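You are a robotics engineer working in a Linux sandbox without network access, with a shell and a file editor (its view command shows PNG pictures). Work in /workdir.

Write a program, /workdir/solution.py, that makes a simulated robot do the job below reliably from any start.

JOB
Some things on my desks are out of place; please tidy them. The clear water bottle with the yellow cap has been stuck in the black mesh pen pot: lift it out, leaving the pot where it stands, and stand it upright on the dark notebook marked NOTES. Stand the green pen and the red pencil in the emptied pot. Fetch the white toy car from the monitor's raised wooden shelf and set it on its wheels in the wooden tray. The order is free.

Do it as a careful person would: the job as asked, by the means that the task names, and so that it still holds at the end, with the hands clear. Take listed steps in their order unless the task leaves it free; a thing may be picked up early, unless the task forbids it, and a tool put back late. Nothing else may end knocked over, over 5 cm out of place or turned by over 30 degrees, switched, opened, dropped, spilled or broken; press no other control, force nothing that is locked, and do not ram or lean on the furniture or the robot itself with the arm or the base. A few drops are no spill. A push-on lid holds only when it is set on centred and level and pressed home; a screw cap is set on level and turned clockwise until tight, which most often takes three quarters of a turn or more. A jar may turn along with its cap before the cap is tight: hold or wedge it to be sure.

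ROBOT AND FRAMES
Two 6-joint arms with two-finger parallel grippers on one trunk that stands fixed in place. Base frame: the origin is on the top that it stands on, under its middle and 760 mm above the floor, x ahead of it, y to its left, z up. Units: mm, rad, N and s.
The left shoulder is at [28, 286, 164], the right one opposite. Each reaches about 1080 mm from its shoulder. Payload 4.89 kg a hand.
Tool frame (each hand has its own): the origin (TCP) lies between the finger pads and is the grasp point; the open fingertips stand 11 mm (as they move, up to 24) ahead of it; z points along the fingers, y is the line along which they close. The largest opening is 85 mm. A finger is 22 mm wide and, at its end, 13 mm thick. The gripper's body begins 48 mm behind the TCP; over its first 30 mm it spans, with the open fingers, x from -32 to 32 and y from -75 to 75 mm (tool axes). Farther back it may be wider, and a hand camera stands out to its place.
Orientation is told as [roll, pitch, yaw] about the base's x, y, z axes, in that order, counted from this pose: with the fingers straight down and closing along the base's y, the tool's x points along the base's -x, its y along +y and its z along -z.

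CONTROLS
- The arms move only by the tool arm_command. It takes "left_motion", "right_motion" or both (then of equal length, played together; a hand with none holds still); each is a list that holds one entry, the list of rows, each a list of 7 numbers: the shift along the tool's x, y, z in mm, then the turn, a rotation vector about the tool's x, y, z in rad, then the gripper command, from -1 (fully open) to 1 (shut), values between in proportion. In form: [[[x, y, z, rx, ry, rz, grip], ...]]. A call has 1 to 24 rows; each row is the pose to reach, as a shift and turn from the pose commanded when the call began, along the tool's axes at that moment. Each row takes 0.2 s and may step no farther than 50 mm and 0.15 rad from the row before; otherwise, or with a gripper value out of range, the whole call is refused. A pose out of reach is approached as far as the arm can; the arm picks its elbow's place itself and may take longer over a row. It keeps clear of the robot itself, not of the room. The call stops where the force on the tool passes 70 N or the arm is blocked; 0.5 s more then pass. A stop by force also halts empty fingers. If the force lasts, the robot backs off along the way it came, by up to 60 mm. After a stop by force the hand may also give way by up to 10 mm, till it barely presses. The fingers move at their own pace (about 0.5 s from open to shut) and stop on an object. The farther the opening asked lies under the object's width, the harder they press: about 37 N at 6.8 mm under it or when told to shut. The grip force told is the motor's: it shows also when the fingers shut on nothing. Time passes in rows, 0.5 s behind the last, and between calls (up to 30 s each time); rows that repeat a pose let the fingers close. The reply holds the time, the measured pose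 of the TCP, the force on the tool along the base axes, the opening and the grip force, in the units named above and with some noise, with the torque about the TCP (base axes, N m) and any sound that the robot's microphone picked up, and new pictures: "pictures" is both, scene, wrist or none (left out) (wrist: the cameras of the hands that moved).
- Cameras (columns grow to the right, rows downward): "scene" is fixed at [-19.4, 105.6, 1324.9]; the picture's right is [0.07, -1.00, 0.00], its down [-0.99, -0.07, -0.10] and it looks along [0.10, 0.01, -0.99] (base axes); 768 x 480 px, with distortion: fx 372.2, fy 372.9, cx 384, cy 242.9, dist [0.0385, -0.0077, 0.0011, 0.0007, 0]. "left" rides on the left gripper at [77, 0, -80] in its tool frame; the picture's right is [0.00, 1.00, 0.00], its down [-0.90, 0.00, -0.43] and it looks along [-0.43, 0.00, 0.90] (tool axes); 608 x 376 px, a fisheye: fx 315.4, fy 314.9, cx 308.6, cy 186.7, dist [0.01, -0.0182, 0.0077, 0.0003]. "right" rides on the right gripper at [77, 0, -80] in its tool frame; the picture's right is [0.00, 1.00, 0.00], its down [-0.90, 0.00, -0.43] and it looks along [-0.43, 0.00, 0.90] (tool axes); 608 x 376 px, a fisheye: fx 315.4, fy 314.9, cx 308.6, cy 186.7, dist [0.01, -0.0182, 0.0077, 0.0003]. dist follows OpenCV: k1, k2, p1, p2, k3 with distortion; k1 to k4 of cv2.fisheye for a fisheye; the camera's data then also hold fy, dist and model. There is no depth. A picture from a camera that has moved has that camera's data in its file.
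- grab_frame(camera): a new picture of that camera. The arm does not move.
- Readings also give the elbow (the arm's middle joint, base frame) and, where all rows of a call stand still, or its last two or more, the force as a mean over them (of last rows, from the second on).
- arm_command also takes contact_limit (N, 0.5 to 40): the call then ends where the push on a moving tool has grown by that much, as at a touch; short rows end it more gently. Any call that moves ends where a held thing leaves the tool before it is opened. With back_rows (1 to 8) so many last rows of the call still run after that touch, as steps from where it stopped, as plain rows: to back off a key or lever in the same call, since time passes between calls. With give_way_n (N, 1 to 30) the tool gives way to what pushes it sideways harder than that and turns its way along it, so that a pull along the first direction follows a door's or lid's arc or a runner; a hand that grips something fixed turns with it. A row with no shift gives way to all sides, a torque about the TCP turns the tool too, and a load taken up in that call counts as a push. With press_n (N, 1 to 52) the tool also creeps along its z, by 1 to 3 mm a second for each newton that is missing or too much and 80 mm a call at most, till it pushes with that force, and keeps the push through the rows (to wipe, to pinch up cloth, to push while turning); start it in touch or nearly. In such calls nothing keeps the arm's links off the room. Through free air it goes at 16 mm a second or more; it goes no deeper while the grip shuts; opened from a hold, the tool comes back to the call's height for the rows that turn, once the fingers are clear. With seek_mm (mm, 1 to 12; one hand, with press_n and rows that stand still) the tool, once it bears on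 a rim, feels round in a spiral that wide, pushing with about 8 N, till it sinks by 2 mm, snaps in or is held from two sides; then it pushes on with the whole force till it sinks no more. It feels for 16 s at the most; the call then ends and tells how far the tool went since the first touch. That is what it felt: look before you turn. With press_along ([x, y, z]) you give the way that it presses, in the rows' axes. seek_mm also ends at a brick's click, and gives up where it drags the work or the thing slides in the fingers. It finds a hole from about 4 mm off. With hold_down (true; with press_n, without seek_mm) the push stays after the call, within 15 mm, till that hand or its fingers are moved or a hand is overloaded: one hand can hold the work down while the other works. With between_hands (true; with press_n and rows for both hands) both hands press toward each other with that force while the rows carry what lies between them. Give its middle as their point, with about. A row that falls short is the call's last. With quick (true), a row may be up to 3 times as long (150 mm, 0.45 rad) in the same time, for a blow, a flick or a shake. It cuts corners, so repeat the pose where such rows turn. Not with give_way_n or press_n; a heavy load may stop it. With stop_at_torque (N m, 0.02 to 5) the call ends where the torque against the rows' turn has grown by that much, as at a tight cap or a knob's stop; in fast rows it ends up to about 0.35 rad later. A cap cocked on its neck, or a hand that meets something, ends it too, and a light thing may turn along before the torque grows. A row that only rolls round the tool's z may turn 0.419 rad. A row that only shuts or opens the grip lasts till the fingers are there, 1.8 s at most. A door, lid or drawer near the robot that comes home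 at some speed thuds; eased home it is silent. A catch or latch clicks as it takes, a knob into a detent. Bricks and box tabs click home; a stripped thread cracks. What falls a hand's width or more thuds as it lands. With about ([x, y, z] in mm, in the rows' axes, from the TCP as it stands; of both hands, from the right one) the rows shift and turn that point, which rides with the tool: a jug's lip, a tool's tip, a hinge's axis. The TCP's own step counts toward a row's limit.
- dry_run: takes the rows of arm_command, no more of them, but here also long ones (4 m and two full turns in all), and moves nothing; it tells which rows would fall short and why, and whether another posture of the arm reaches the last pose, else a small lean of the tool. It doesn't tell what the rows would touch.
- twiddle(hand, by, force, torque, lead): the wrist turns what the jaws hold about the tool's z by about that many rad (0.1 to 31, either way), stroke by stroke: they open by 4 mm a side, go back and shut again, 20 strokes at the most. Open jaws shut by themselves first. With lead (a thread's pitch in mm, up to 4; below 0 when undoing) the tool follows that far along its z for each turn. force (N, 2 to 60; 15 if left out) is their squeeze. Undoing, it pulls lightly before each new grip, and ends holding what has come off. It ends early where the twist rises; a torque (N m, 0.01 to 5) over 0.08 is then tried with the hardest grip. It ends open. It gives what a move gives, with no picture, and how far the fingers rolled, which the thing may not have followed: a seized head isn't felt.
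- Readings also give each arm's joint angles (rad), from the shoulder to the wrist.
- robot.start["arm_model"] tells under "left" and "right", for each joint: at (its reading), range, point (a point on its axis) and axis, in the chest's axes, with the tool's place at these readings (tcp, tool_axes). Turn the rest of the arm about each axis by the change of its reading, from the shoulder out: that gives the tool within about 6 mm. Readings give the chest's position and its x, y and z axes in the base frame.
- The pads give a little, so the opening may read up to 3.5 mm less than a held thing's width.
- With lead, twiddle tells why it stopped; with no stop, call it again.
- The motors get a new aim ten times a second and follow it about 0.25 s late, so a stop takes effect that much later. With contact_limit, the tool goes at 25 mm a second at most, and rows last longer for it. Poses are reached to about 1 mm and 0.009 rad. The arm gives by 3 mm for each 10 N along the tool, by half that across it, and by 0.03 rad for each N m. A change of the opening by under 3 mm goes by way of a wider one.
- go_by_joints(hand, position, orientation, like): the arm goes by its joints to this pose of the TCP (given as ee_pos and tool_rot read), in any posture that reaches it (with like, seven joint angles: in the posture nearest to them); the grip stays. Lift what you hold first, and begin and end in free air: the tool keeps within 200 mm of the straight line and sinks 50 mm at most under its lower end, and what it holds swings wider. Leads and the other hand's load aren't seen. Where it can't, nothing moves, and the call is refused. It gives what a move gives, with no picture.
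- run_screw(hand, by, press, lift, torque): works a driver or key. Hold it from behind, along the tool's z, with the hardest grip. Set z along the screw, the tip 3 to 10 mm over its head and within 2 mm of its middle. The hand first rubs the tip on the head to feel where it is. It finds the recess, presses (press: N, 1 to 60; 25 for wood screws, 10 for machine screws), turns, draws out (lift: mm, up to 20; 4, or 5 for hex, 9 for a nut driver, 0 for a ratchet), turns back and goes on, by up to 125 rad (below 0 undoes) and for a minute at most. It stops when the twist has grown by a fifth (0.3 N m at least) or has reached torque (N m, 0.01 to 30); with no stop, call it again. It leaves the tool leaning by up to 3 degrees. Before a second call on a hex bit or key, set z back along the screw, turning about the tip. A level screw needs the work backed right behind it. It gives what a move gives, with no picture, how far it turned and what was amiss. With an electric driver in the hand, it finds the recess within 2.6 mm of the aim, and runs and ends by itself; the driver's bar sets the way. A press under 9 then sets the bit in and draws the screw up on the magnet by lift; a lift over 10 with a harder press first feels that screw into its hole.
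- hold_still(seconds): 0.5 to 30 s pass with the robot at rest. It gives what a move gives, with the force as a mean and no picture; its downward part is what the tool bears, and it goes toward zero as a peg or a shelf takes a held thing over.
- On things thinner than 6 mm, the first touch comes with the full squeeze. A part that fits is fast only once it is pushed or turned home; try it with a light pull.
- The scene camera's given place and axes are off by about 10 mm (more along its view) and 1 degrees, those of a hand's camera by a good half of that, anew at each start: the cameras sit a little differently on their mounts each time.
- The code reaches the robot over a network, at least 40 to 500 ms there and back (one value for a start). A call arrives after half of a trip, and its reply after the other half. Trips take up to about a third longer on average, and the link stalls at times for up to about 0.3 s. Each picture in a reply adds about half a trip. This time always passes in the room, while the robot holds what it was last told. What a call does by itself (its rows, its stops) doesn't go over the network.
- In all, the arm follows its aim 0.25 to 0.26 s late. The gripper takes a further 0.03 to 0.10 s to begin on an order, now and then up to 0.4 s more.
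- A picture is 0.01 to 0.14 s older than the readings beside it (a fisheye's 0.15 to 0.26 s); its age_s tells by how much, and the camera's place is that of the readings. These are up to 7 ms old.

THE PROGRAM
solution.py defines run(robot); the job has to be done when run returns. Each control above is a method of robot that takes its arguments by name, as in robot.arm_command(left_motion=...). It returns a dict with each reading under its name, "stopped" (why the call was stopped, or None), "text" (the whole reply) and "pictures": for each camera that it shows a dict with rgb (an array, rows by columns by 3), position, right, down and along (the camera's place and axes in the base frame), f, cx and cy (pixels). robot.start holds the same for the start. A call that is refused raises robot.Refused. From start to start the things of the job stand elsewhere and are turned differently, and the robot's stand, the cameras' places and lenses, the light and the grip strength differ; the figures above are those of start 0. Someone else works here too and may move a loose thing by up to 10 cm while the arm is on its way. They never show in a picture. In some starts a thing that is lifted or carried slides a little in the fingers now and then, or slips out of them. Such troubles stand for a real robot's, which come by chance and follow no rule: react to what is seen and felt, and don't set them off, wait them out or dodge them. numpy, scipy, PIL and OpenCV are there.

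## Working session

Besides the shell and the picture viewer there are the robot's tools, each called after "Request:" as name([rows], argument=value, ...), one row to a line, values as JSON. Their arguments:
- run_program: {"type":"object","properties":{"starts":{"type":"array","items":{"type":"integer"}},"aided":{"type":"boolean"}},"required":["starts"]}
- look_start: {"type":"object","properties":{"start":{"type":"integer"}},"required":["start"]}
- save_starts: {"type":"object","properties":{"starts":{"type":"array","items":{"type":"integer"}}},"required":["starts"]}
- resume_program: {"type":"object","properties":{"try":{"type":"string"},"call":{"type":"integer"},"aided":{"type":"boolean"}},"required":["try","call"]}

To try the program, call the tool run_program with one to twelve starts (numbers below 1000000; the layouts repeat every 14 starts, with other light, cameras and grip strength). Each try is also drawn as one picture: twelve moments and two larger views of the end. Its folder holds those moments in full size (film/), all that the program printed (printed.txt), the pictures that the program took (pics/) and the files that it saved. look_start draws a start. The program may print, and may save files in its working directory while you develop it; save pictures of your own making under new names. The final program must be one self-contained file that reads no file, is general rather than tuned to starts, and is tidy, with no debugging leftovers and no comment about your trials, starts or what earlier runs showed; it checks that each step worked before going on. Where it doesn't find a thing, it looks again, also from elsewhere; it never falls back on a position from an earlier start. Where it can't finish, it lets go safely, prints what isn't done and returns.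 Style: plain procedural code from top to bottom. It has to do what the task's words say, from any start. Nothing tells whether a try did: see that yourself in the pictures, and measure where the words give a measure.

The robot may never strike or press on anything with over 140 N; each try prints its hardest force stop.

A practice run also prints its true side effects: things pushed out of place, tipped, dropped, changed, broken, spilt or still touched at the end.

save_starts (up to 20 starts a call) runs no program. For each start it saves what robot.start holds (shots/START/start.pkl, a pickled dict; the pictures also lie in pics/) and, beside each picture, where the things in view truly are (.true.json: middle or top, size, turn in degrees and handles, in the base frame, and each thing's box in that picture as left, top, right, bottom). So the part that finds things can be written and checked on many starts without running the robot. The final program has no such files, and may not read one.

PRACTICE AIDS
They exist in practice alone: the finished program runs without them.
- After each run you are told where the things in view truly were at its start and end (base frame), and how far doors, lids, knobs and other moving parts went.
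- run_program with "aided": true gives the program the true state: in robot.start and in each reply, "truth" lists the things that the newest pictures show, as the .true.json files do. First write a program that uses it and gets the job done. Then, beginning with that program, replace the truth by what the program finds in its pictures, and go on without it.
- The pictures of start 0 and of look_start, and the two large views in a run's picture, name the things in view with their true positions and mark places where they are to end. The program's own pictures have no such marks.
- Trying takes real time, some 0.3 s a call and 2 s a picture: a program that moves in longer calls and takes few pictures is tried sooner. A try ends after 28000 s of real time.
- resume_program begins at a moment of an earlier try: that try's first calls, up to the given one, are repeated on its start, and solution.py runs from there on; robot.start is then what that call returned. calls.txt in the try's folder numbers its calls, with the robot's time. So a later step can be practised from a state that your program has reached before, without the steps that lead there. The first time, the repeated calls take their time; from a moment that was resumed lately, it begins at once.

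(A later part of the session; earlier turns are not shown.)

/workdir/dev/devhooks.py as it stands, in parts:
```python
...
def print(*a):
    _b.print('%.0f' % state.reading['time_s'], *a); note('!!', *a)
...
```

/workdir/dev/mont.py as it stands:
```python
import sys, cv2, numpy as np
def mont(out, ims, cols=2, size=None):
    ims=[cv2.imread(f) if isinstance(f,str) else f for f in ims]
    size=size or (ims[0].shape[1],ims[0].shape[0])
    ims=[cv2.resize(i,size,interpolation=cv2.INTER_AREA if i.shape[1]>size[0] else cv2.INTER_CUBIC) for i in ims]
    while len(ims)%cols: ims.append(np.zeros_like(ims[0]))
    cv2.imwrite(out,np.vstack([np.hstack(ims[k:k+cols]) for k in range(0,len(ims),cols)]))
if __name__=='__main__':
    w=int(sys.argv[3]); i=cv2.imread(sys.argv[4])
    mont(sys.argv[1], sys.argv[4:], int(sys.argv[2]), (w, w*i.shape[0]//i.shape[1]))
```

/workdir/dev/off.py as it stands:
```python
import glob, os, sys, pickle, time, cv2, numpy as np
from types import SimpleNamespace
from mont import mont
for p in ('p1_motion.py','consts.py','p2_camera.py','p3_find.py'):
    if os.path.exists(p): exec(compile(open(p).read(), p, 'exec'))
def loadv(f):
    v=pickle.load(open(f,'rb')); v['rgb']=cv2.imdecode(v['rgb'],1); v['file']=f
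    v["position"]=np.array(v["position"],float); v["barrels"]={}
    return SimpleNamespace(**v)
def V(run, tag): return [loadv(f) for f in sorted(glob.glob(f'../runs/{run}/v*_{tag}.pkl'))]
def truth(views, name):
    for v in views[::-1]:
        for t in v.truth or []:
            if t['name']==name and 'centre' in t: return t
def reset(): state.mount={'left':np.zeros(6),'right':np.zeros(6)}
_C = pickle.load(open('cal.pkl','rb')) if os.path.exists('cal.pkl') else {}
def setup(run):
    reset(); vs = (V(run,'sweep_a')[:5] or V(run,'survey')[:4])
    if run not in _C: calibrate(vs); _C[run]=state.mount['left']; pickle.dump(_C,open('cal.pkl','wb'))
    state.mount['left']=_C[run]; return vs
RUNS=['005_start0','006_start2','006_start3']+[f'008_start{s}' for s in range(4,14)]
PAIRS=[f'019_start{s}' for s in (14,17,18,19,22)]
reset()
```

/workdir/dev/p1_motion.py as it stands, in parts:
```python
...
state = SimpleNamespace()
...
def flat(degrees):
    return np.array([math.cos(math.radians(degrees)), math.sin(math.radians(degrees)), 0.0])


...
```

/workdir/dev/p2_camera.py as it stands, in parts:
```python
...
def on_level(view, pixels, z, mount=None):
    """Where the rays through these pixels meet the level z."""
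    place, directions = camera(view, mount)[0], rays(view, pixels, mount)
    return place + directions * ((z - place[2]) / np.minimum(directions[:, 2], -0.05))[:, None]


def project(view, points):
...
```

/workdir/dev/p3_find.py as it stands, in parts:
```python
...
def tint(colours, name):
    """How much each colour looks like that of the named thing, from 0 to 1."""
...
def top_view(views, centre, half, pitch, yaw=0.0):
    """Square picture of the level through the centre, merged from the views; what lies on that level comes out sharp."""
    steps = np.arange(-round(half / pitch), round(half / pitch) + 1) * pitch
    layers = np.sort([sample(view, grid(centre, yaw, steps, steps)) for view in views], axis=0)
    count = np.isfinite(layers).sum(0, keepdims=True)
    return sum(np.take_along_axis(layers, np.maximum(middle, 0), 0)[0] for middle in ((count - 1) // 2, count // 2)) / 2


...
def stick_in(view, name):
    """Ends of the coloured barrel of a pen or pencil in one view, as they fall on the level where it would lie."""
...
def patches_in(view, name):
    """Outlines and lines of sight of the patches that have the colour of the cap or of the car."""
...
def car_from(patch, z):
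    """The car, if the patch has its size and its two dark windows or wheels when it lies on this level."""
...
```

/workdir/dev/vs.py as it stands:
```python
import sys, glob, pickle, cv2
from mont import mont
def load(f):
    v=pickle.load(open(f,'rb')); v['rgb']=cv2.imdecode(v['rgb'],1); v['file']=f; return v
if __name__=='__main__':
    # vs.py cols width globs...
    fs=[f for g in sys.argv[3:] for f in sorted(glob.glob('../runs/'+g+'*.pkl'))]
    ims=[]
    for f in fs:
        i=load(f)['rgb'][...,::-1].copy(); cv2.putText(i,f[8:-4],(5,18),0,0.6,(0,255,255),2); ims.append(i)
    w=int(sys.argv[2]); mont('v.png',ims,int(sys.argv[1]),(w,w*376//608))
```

```bash
cd /workdir/dev; python3 - <<'EOF'
from off import *
ims=[]
for run,ns in (('022_start49',(36,37,41,42,45,47+3)),('022_start54',(56,57,62,63,64,65))):
  for n in ns:
    v=loadv(glob.glob(f'../runs/{run}/v{n:03d}_*')[0]); state.mount['left']=v.mount
    t=truth([v],'toy coupe')
    if n in(36,56): print(t)
    c=project(v,np.array(t['centre'])).astype(int); x,y=np.clip(c,(50,50),(608-50,376-50))
    ims.append(cv2.resize(v.rgb[y-50:y+50,x-50:x+50,::-1],None,fx=2.5,fy=2.5,interpolation=cv2.INTER_CUBIC))
mont('v.png',ims,6,(250,250))
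EOF
cut -c1-165 ../runs/022_start54/log.txt | grep -v -E "^chest|^heard|^stopped" | awk '$2>505 && $2<545'
```

```text
{'name': 'toy coupe', 'centre': [12.0, 772.0, 9.0], 'size': [74.0, 27.0, 17.0], 'yaw': 28.0, 'tilt': 180, 'foot_top_z': [0.0, 17.0]}
{'name': 'toy coupe', 'centre': [-74.0, 737.0, 12.0], 'size': [74.0, 27.0, 17.0], 'yaw': -19.0, 'tilt': 0, 'foot_top_z': [3.0, 20.0]}
298 512.0 find pot [80, 81] [352.5  52.   96. ] err [ 2.5  2.  47. ] 0.5515707929929098
304 521.7 find pencil [82, 83] [126.2  -9.5   4. ] err [ 1.2 -0.5  0. ] (24.0, 13.0) (array([8.98085115, 5.42844604]), 2, array([1.3, 0.5], dtype=float32))
305 521.7 plan_stick left pencil [136. -36.  27. -69. -35.] -30 13.0 -39
306 526.3 set_opening 36 36.4 [110.   26.1 320.4 -63.2 -10.3]
309 530.6 barrel_end 84 98.0
311 535.7 set_opening 0 7.9 [136.2 -35.6  26.4 -69.4 -35. ]
313 536.9 barrel_end 85 99.0
315 539.8 stop stopped in row 3 (left hand): the held thing left the tool; the commanded pose is now the  [138.2, -36.7, 77.6] [0.5, -0.2, 0.4]
315 539.8 !! pencil into the pot: the left arm did not get where it should (stopped in row 3 (left hand): the held thing left the tool; the commanded pose is now the
316 541.3 set_opening 30.0 30.0 [138.3 -36.6  76.1 -68.9 -34.8]
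```

View /workdir/dev/v.png

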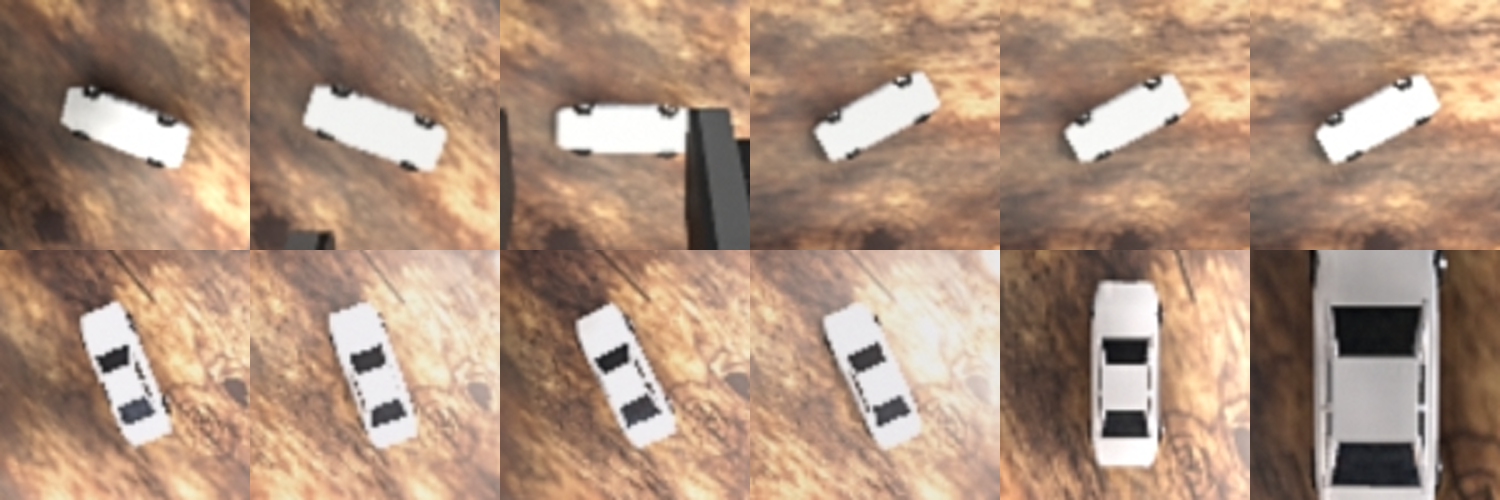

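```bash
cd /workdir/runs; for d in 020_* 021_* 022_*; do echo -n "$d: "; grep -E "set_opening (0 (2[89]|3[0-9])|70 )" $d/log.txt | awk '{printf "%s@%s(t%s) ", $5, $0 ~ /\[/ ? gensub(/.*\[ *[-0-9.]+ +[-0-9.]+ +([-0-9.]+).*/,"\\1",1) : "", $2}'; echo -n " | car "; grep "car in hand" $d/log.txt | cut -d' ' -f6- | tr '\n' ';'; echo -n " | drops "; grep -c "stop .*left the tool" $d/log.txt; done; echo; grep -l "left the tool" 00*/printed.txt 01*/printed.txt 00*/calls.txt 01*/calls.txt 2>/dev/null; cat 022_start54/calls.txt | sed -n '188,194p' | cut -c1-200
```

```text
020_start13: 31.2@74 136.0 set_opening 0 31.2 [ 3.990e+02 -3.000e-01  2.252e+02  5.800e+00  3.000e-01](t136.0) 70.2@234.5(t149.9)  | car  | drops 0
021_start11: 31.5@224.(t123.2) 70.5@233.6(t136.3)  | car [ -3.1  -2.4 -15.5] 4 26.8; | drops 0
021_start4: 31.7@225.(t132.4) 70.3@234.9(t145.8)  | car [-10.6   0.1 -14.3] 1 27.0; | drops 0
021_start5: 31.4@226.3(t110.5) 70.4@235.6(t122.3)  | car [ -2.7   3.6 -14.5] 4 27.0; | drops 0
021_start6: 31.6@223.8(t141.3) 70.1@233.(t155.7)  | car [ -1.7  -1.9 -17.5] 12 26.9; | drops 2
021_start8: 31.5@223.7(t114.9) 70.1@232.9(t127.2)  | car [-10.9   0.7 -19.2] 3 26.6; | drops 0
022_start4: 31.5@225.1(t139.9) 70.4@234.4(t153.4)  | car [ -8.1  -0.5 -15. ] 2 26.9; | drops 0
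022_start42: 31.4@225.6(t128.0) 70.1@234.8(t140.6)  | car [ -8.    8.4 -18.3] 4 26.9; | drops 1
022_start44: 31.9@225.8(t117.8) 70.0@234.8(t130.3)  | car [ -6.   -0.2 -14.9] 4 26.8; | drops 1
022_start45: 31.4@224.5(t131.4) 70.5@233.8(t144.5)  | car [ -6.8   0.3 -16.2] 4 26.5; | drops 0
022_start49: 31.6@224.7(t121.1) 70.4@234.(t133.2)  | car  | drops 2
022_start51: 31.5@225.2(t126.4) 70.3@234.3(t139.1)  | car [ -6.8   0.2 -15.2] 3 26.9; | drops 0
022_start52: 31.7@224.2(t128.4) 70.1@233.3(t141.4)  | car [  2.2  -0.1 -18.3] 17 26.8; | drops 0
022_start54: 31.7@225.3(t129.9) 70.2@235.1(t143.0)  | car [ -4.7   0.  -16.3] 3 26.9; | drops 3

006_start3/printed.txt
006_start5/printed.txt
007_start3/printed.txt
013_start13/printed.txt
014_start8/printed.txt
015_start6/printed.txt
188 317.9 s arm_command
189 318.8 s arm_command
190 320.5 s arm_command
191 321.6 s arm_command
192 324.6 s arm_command
193 327.9 s arm_command
194 329.4 s arm_command
```

```bash
cd /workdir/dev; cat pm.py; grep -h "route" ../runs/022_*/log.txt | awk '$NF<12' | cut -c1-90 | sort | uniq | head -20; python3 pm.py 022_start49 022_start54 022_start42
```

```text
import sys,pickle,cv2,numpy as np
def draw(posts):
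    im=np.zeros((1000,700,3),np.uint8)
    for x,y,r,top in posts:
        c=cv2.applyColorMap(np.uint8([[min(top,400)/400*255]]),cv2.COLORMAP_JET)[0,0].tolist() if top<900 else (255,255,255)
        u,v=int((x+500)/2),int((1200-y)/2)
        cv2.rectangle(im,(u-2,v-2),(u+2,v+2),c,-1)
    for x in range(-400,900,200): cv2.putText(im,str(x),((x+500)//2-10,995),0,.4,(200,200,200)); im[:,(x+500)//2]|=40
    for y in range(-600,1200,200): cv2.putText(im,str(y),(0,(1200-y)//2),0,.4,(200,200,200)); im[(1200-y)//2]|=40
    return im
if __name__=='__main__':
    cv2.imwrite('v.png',np.hstack([draw(pickle.load(open('../runs/'+f,'rb'))) for f in sys.argv[1:]]))
143 240.7 route [355. 472. 400.  90. -15.] z 400.0 room -30.0
146 246.2 route [272. 632. 400. 110. -15.] z 400.0 room -31.0
293 486.3 route [388. 256.  77.  77. -15.] z 320.0 room -inf
299 497.3 route [387.  64. 320.  37. -10.] z 320.0 room -inf
378 601.6 route [421. 277. 320. -11. -10.] z 400.0 room 3.0
462 709.2 route [356. 172. 320. -10. -10.] z 400.0 room -2.0
59 63.5 route [ 515. -116.  320.  -39.  -10.] z 320.0 room 4.0
59 65.9 route [ 502. -139.  320.  -46.  -10.] z 320.0 room 3.0
59 68.7 route [ 502. -140.  320.  -46.  -10.] z 320.0 room 2.0
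59 69.4 route [ 500. -141.  320.  -46.  -10.] z 320.0 room 3.0
59 69.8 route [ 498. -142.  320.  -46.  -10.] z 320.0 room 2.0
59 73.2 route [ 501. -141.  320.  -46.  -10.] z 320.0 room 3.0
617 936.2 route [377. 289. 320. -10. -10.] z 400.0 room -25.0
773 1157.2 route [356. 171. 320. -10. -10.] z 400.0 room -9.0
837 1258.3 route [-53. 770. 320. 119. -10.] z 320.0 room -45.0Traceback (most recent call last):
  File "/workdir/dev/pm.py", line 12, in <module>
    cv2.imwrite('v.png',np.hstack([draw(pickle.load(open('../runs/'+f,'rb'))) for f in sys.argv[1:]]))
                                                    ~~~~^^^^^^^^^^^^^^^^^^^
IsADirectoryError: [Errno 21] Is a directory: '../runs/022_start49'
```

View /workdir/dev/v.png

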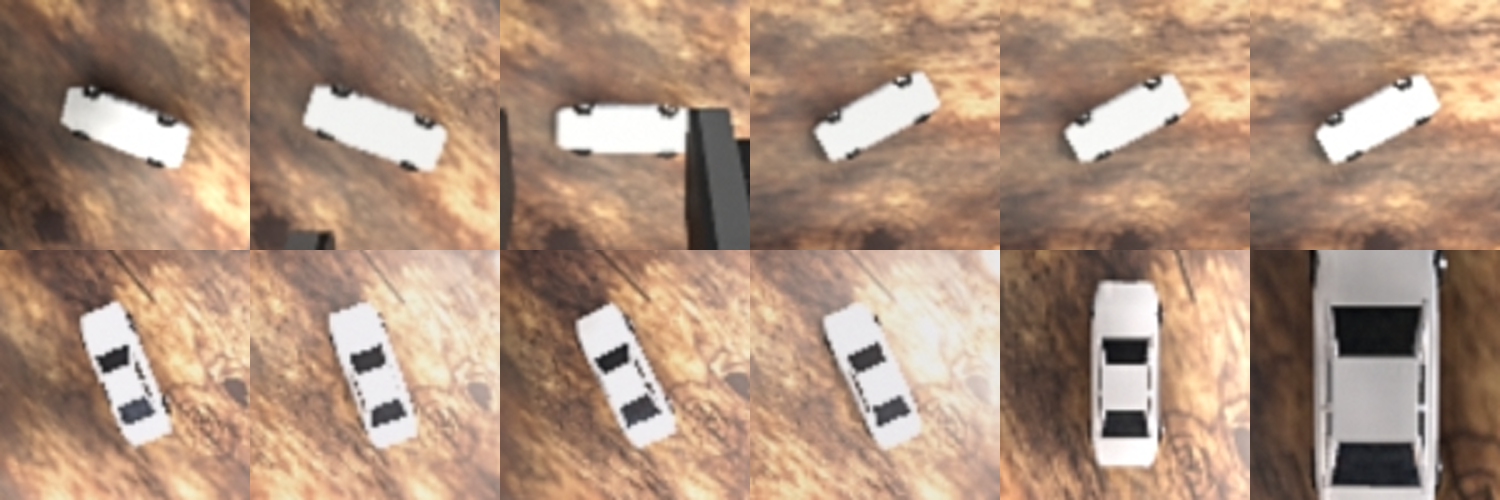

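```bash
cd /workdir/dev; python3 pm.py 022_start49/posts_left.pkl 022_start54/posts_left.pkl && python3 -c "
import cv2; i=cv2.imread('v.png'); cv2.imwrite('v.png',i)"
```

```text
(no output)
```

View /workdir/dev/v.png

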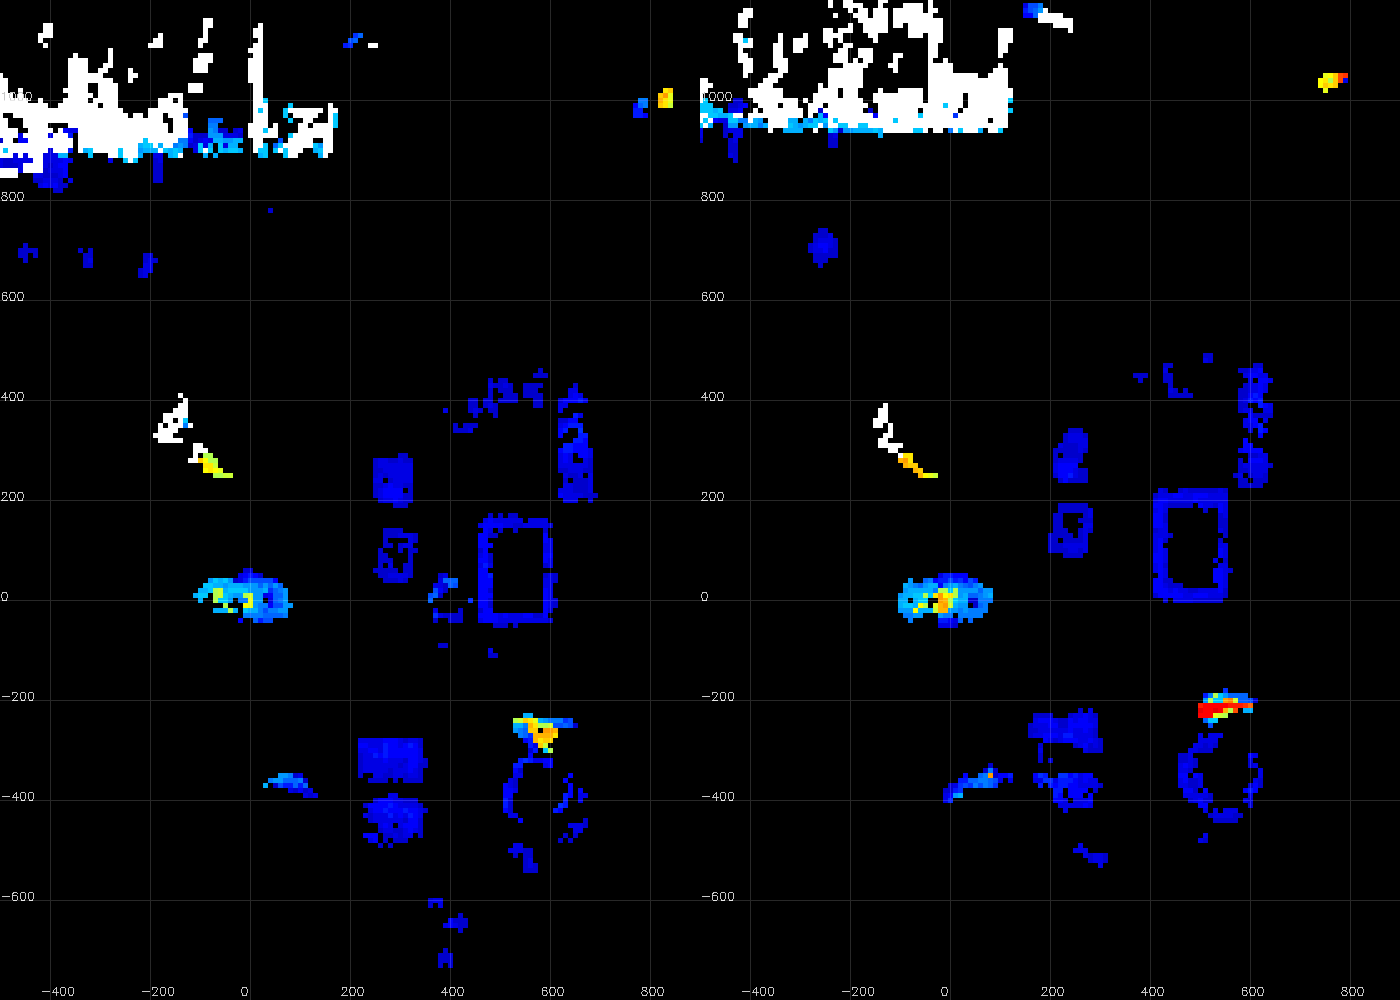

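```bash
cd /workdir/dev; for r in 52 54 4; do cut -c1-175 ../runs/022_start$r/log.txt | grep -E "plan_stick|hanging|set_opening 30 |leaning_in|stop " | tail -7; python3 - <<EOF
from off import *
last=None
for f in sorted(glob.glob('../runs/022_start$r/v*.pkl')):
    v=pickle.load(open(f,'rb'))
    for t in v['truth'] or []:
        if t['name']=='pen pot' and 'centre' in t and t['centre']!=last: last=t['centre']; print(f[-22:],last)
EOF
done; python3 vs.py 3 500 '022_start42/v05[89]' '022_start49/v098' '022_start54/v02[89]' '022_start54/v03[01]' '022_start54/v04[67]'
```

```text
181 305.9 leaning_in_pot pen -53.53114458287558 [[0.0, 0.0, 45.0], [3.0, -3.0, 55.0], [6.0, -7.0, 65.0], [10.0, -12.0, 75.0], [13.0, -17.0, 85.0], [16.0, -21.0, 95.0]]
194 326.2 plan_stick left pencil [ 249. -151.   27.  -86.  -35.] -60 24.0 -36
209 354.2 hanging_stick [81.2 -0.  84.4] 35 planned [81.2 -0.  84.4] truth (77, [147.0, 316.0], 'est foot z', array([382.1,   8.3, 139.6]))
213 365.5 set_opening 30 29.9 [389.1  -7.1 112.6 -59.8  41. ]
223 379.0 leaning_in_pot pencil -69.95581824090364 [[-9.0, -2.0, 45.0], [-6.0, -7.0, 55.0], [-1.0, -12.0, 65.0], [3.0, -19.0, 75.0], [7.0, -24.0, 85.0], [10.0, -29.0, 95.0]]
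244 411.0 leaning_in_pot pen -53.674523441184284 [[1.0, 2.0, 45.0], [3.0, -1.0, 55.0], [6.0, -5.0, 65.0], [9.0, -11.0, 75.0], [13.0, -16.0, 85.0], [15.0, -21.0, 95.0]]
253 425.3 leaning_in_pot pencil -70.21407666534544 [[-9.0, -2.0, 45.0], [-5.0, -7.0, 55.0], [-2.0, -12.0, 65.0], [3.0, -19.0, 75.0], [8.0, -25.0, 85.0], [11.0, -29.0, 95.0]]
tart52/v003_survey.pkl [400.0, 0.0, 49.0]
tart52/v056_locate.pkl [394.0, -7.0, 49.0]
327 555.4 leaning_in_pot pencil None []
343 580.7 plan_stick left pencil [137. -28.  27. -69. -35.] -30 24.0 -38
358 607.3 hanging_stick [80.9 -0.  86.5] 36 planned [81.2 -0.  84.4] truth (81, [147.0, 317.0], 'est foot z', array([343. ,  68.8, 136.8]))
362 618.8 set_opening 30 30.4 [356.2  63.3 112.7 -30.6  39.9]
372 632.0 leaning_in_pot pencil -10.62804930551967 [[-6.0, 10.0, 45.0], [1.0, 7.0, 55.0], [7.0, 4.0, 65.0], [13.0, 1.0, 75.0], [19.0, -2.0, 85.0], [25.0, -5.0, 95.0]]
393 663.6 leaning_in_pot pen -32.93181496006372 [[-2.0, -3.0, 45.0], [0.0, -3.0, 55.0], [5.0, -5.0, 65.0], [11.0, -9.0, 75.0], [18.0, -12.0, 85.0], [23.0, -15.0, 95.0]]
402 676.5 leaning_in_pot pencil -4.411938469897516 [[-3.0, 13.0, 45.0], [3.0, 10.0, 55.0], [9.0, 7.0, 65.0], [15.0, 4.0, 75.0], [21.0, 1.0, 85.0], [27.0, -2.0, 95.0]]
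tart54/v001_survey.pkl [350.0, 50.0, 49.0]
tart54/v098_locate.pkl [357.0, 57.0, 49.0]
201 362.3 plan_stick left pencil [ 132. -125.   27.  -48.  -35.] -30 24.0 -34
206 376.7 stop stopped in row 14 (left hand): the force on the tool changed by as much as was asked; the  [129.6, -124.0, 25.1] [0.0, 0.2, 1.4]
217 393.8 hanging_stick [79.6 -0.  83.2] 35 planned [81.2 -0.  84.4] truth (76, [150.0, 319.0], 'est foot z', array([345.1,  64.8, 140.8]))
221 405.9 set_opening 30 29.8 [355.9  59.5 109.9 -30.1  40.9]
231 420.7 leaning_in_pot pencil -12.519253635618089 [[3.0, 12.0, 45.0], [8.0, 9.0, 55.0], [14.0, 5.0, 65.0], [19.0, 1.0, 75.0], [25.0, -3.0, 85.0], [29.0, -6.0, 95.0]]
252 455.5 leaning_in_pot pen -48.01278750418336 [[-8.0, -1.0, 45.0], [-3.0, -3.0, 55.0], [1.0, -5.0, 65.0], [5.0, -6.0, 75.0], [5.0, -6.0, 85.0], [6.0, -7.0, 95.0]]
261 471.0 leaning_in_pot pencil -15.019980025161274 [[0.0, 12.0, 45.0], [5.0, 9.0, 55.0], [10.0, 5.0, 65.0], [16.0, 1.0, 75.0], [22.0, -4.0, 85.0], [27.0, -7.0, 95.0]]
start4/v001_survey.pkl [350.0, 50.0, 49.0]
start4/v058_locate.pkl [356.0, 54.0, 49.0]
```

View /workdir/dev/v.png

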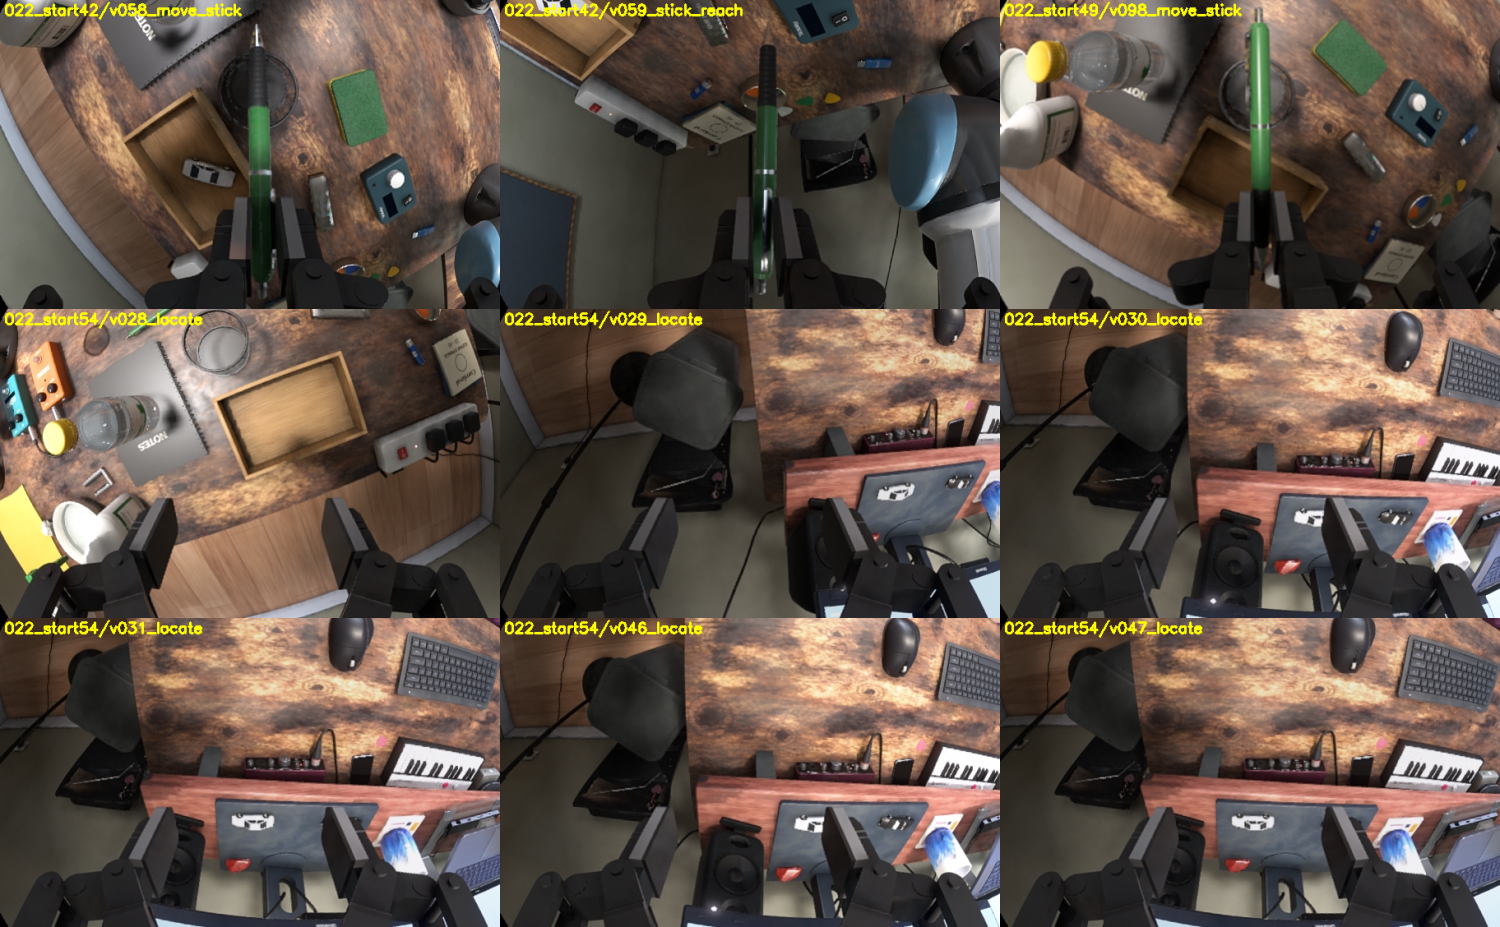

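```bash
cd /workdir/dev; cat >> off.py <<'EOF'
def N(run,n):
    v=loadv(glob.glob(f'../runs/{run}/v{n:03d}_*')[0]); state.mount[v.hand]=v.mount; v.n=n; return v
EOF
python3 - <<'EOF'
from off import *
ims=[]
for n in range(105,116):
    v=N('022_start49',n); t=np.array([338,235,5.]); e=stick_in(v,'pen')
    px=project(v,np.array([t-70*flat(92),t+70*flat(92)]))
    print(n, px.round().tolist(), round(state.dbg,2), None if e is None else (e.mean(0).round(), round(np.linalg.norm(e[1]-e[0]))), round(np.linalg.norm(v.position-t)))
for n in (29,31,45,47):
    v=N('022_start54',n); t=np.array([-103,997,163.])
    for p in patches_in(v,'car'):
        c=on_level(v,p.hull,163)[:,:2].astype(np.float32); m,s,_=cv2.minAreaRect(c)
        if np.linalg.norm(m-t[:2])<25:
            state.dbg=None; r=car_from(p,163); print(n,np.round(m),np.round(s),round(cv2.contourArea(c)/s[0]/s[1],2),bool(r),state.dbg)
EOF
```

```text
105 [[136.0, 218.0], [177.0, 292.0]] 0.38 None 524
106 [[206.0, 218.0], [247.0, 295.0]] 0.75 None 481
107 [[523.0, 202.0], [563.0, 226.0]] 0.36 None 695
108 [[388.0, 210.0], [410.0, 282.0]] 0.15 None 544
109 [[219.0, 145.0], [164.0, 199.0]] 0.88 (array([337., 229.,   5.]), 59) 536
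110 [[154.0, 230.0], [128.0, 277.0]] 0.97 (array([338., 217.,   5.]), 86) 643
111 [[391.0, 383.0], [416.0, 416.0]] 0.62 (array([ 606., -287.,    5.]), 44) 736
112 [[465.0, 194.0], [521.0, 203.0]] 0.99 (array([337., 217.,   5.]), 88) 621
113 [[320.0, 236.0], [332.0, 283.0]] 0.97 (array([338., 216.,   5.]), 87) 649
114 [[242.0, 232.0], [269.0, 285.0]] 0.45 (array([ 464., -187.,    5.]), 45) 618
115 [[337.0, 141.0], [310.0, 221.0]] 0.98 (array([339., 216.,   5.]), 82) 503
29 [-103.  998.] [75. 28.] 0.9 True (75, 28, np.float64(0.22), np.float32(0.95), np.float32(0.43), array([ 3,  4,  7,  8, 15,  8], dtype=int32), array([10.5, 58. , 16.5, 29. , 39. ,  8.5]))
29 [-103. 1002.] [40. 78.] 0.81 False None
29 [-103. 1002.] [43. 80.] 0.83 False None
29 [-104. 1002.] [81. 49.] 0.82 False None
31 [-102. 1004.] [72. 39.] 0.8 False None
31 [-102. 1003.] [75. 41.] 0.83 False None
31 [-102. 1004.] [77. 44.] 0.85 False None
31 [-102. 1003.] [78. 46.] 0.87 False None
45 [-103.  997.] [74. 29.] 0.9 True (74, 29, np.float64(0.21), np.float32(0.98), np.float32(0.48), array([ 3,  5,  6,  8, 14,  7], dtype=int32), array([10.5, 58.5, 16.5, 29.5, 38.5,  8.5]))
45 [-103. 1003.] [77. 41.] 0.8 False None
45 [-103. 1002.] [43. 81.] 0.79 False None
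45 [-104. 1003.] [80. 47.] 0.81 False None
45 [-114. 1000.] [160.  98.] 0.69 False None
47 [-102. 1002.] [72. 34.] 0.86 True (72, 34, np.float64(0.24), np.float32(0.93), np.float32(0.66), array([ 5,  7,  6, 20, 18,  6], dtype=int32), array([ 9.5, 34. , 20. , 44. , 14. , 61. ]))
47 [-102. 1002.] [76. 39.] 0.84 False None
47 [-102. 1003.] [77. 42.] 0.87 False None
47 [-102. 1002.] [79. 44.] 0.86 False None
```

```bash
cd /workdir/dev; python3 - <<'EOF'
from off import *
ims=[];ts=[]
for n in (105,106,108,109,112,115):
    v=N('022_start49',n); t=np.array([338,235,5.])
    top=top_view([v],t,110,1.0)
    ims.append(np.nan_to_num(top)[...,::-1].astype(np.uint8)); ts.append(cv2.cvtColor((np.nan_to_num(tint(top,'pen'))*255).astype(np.uint8),cv2.COLOR_GRAY2BGR))
mont('v.png',ims+ts,6,(250,250))
EOF
```

```text
(no output)
```

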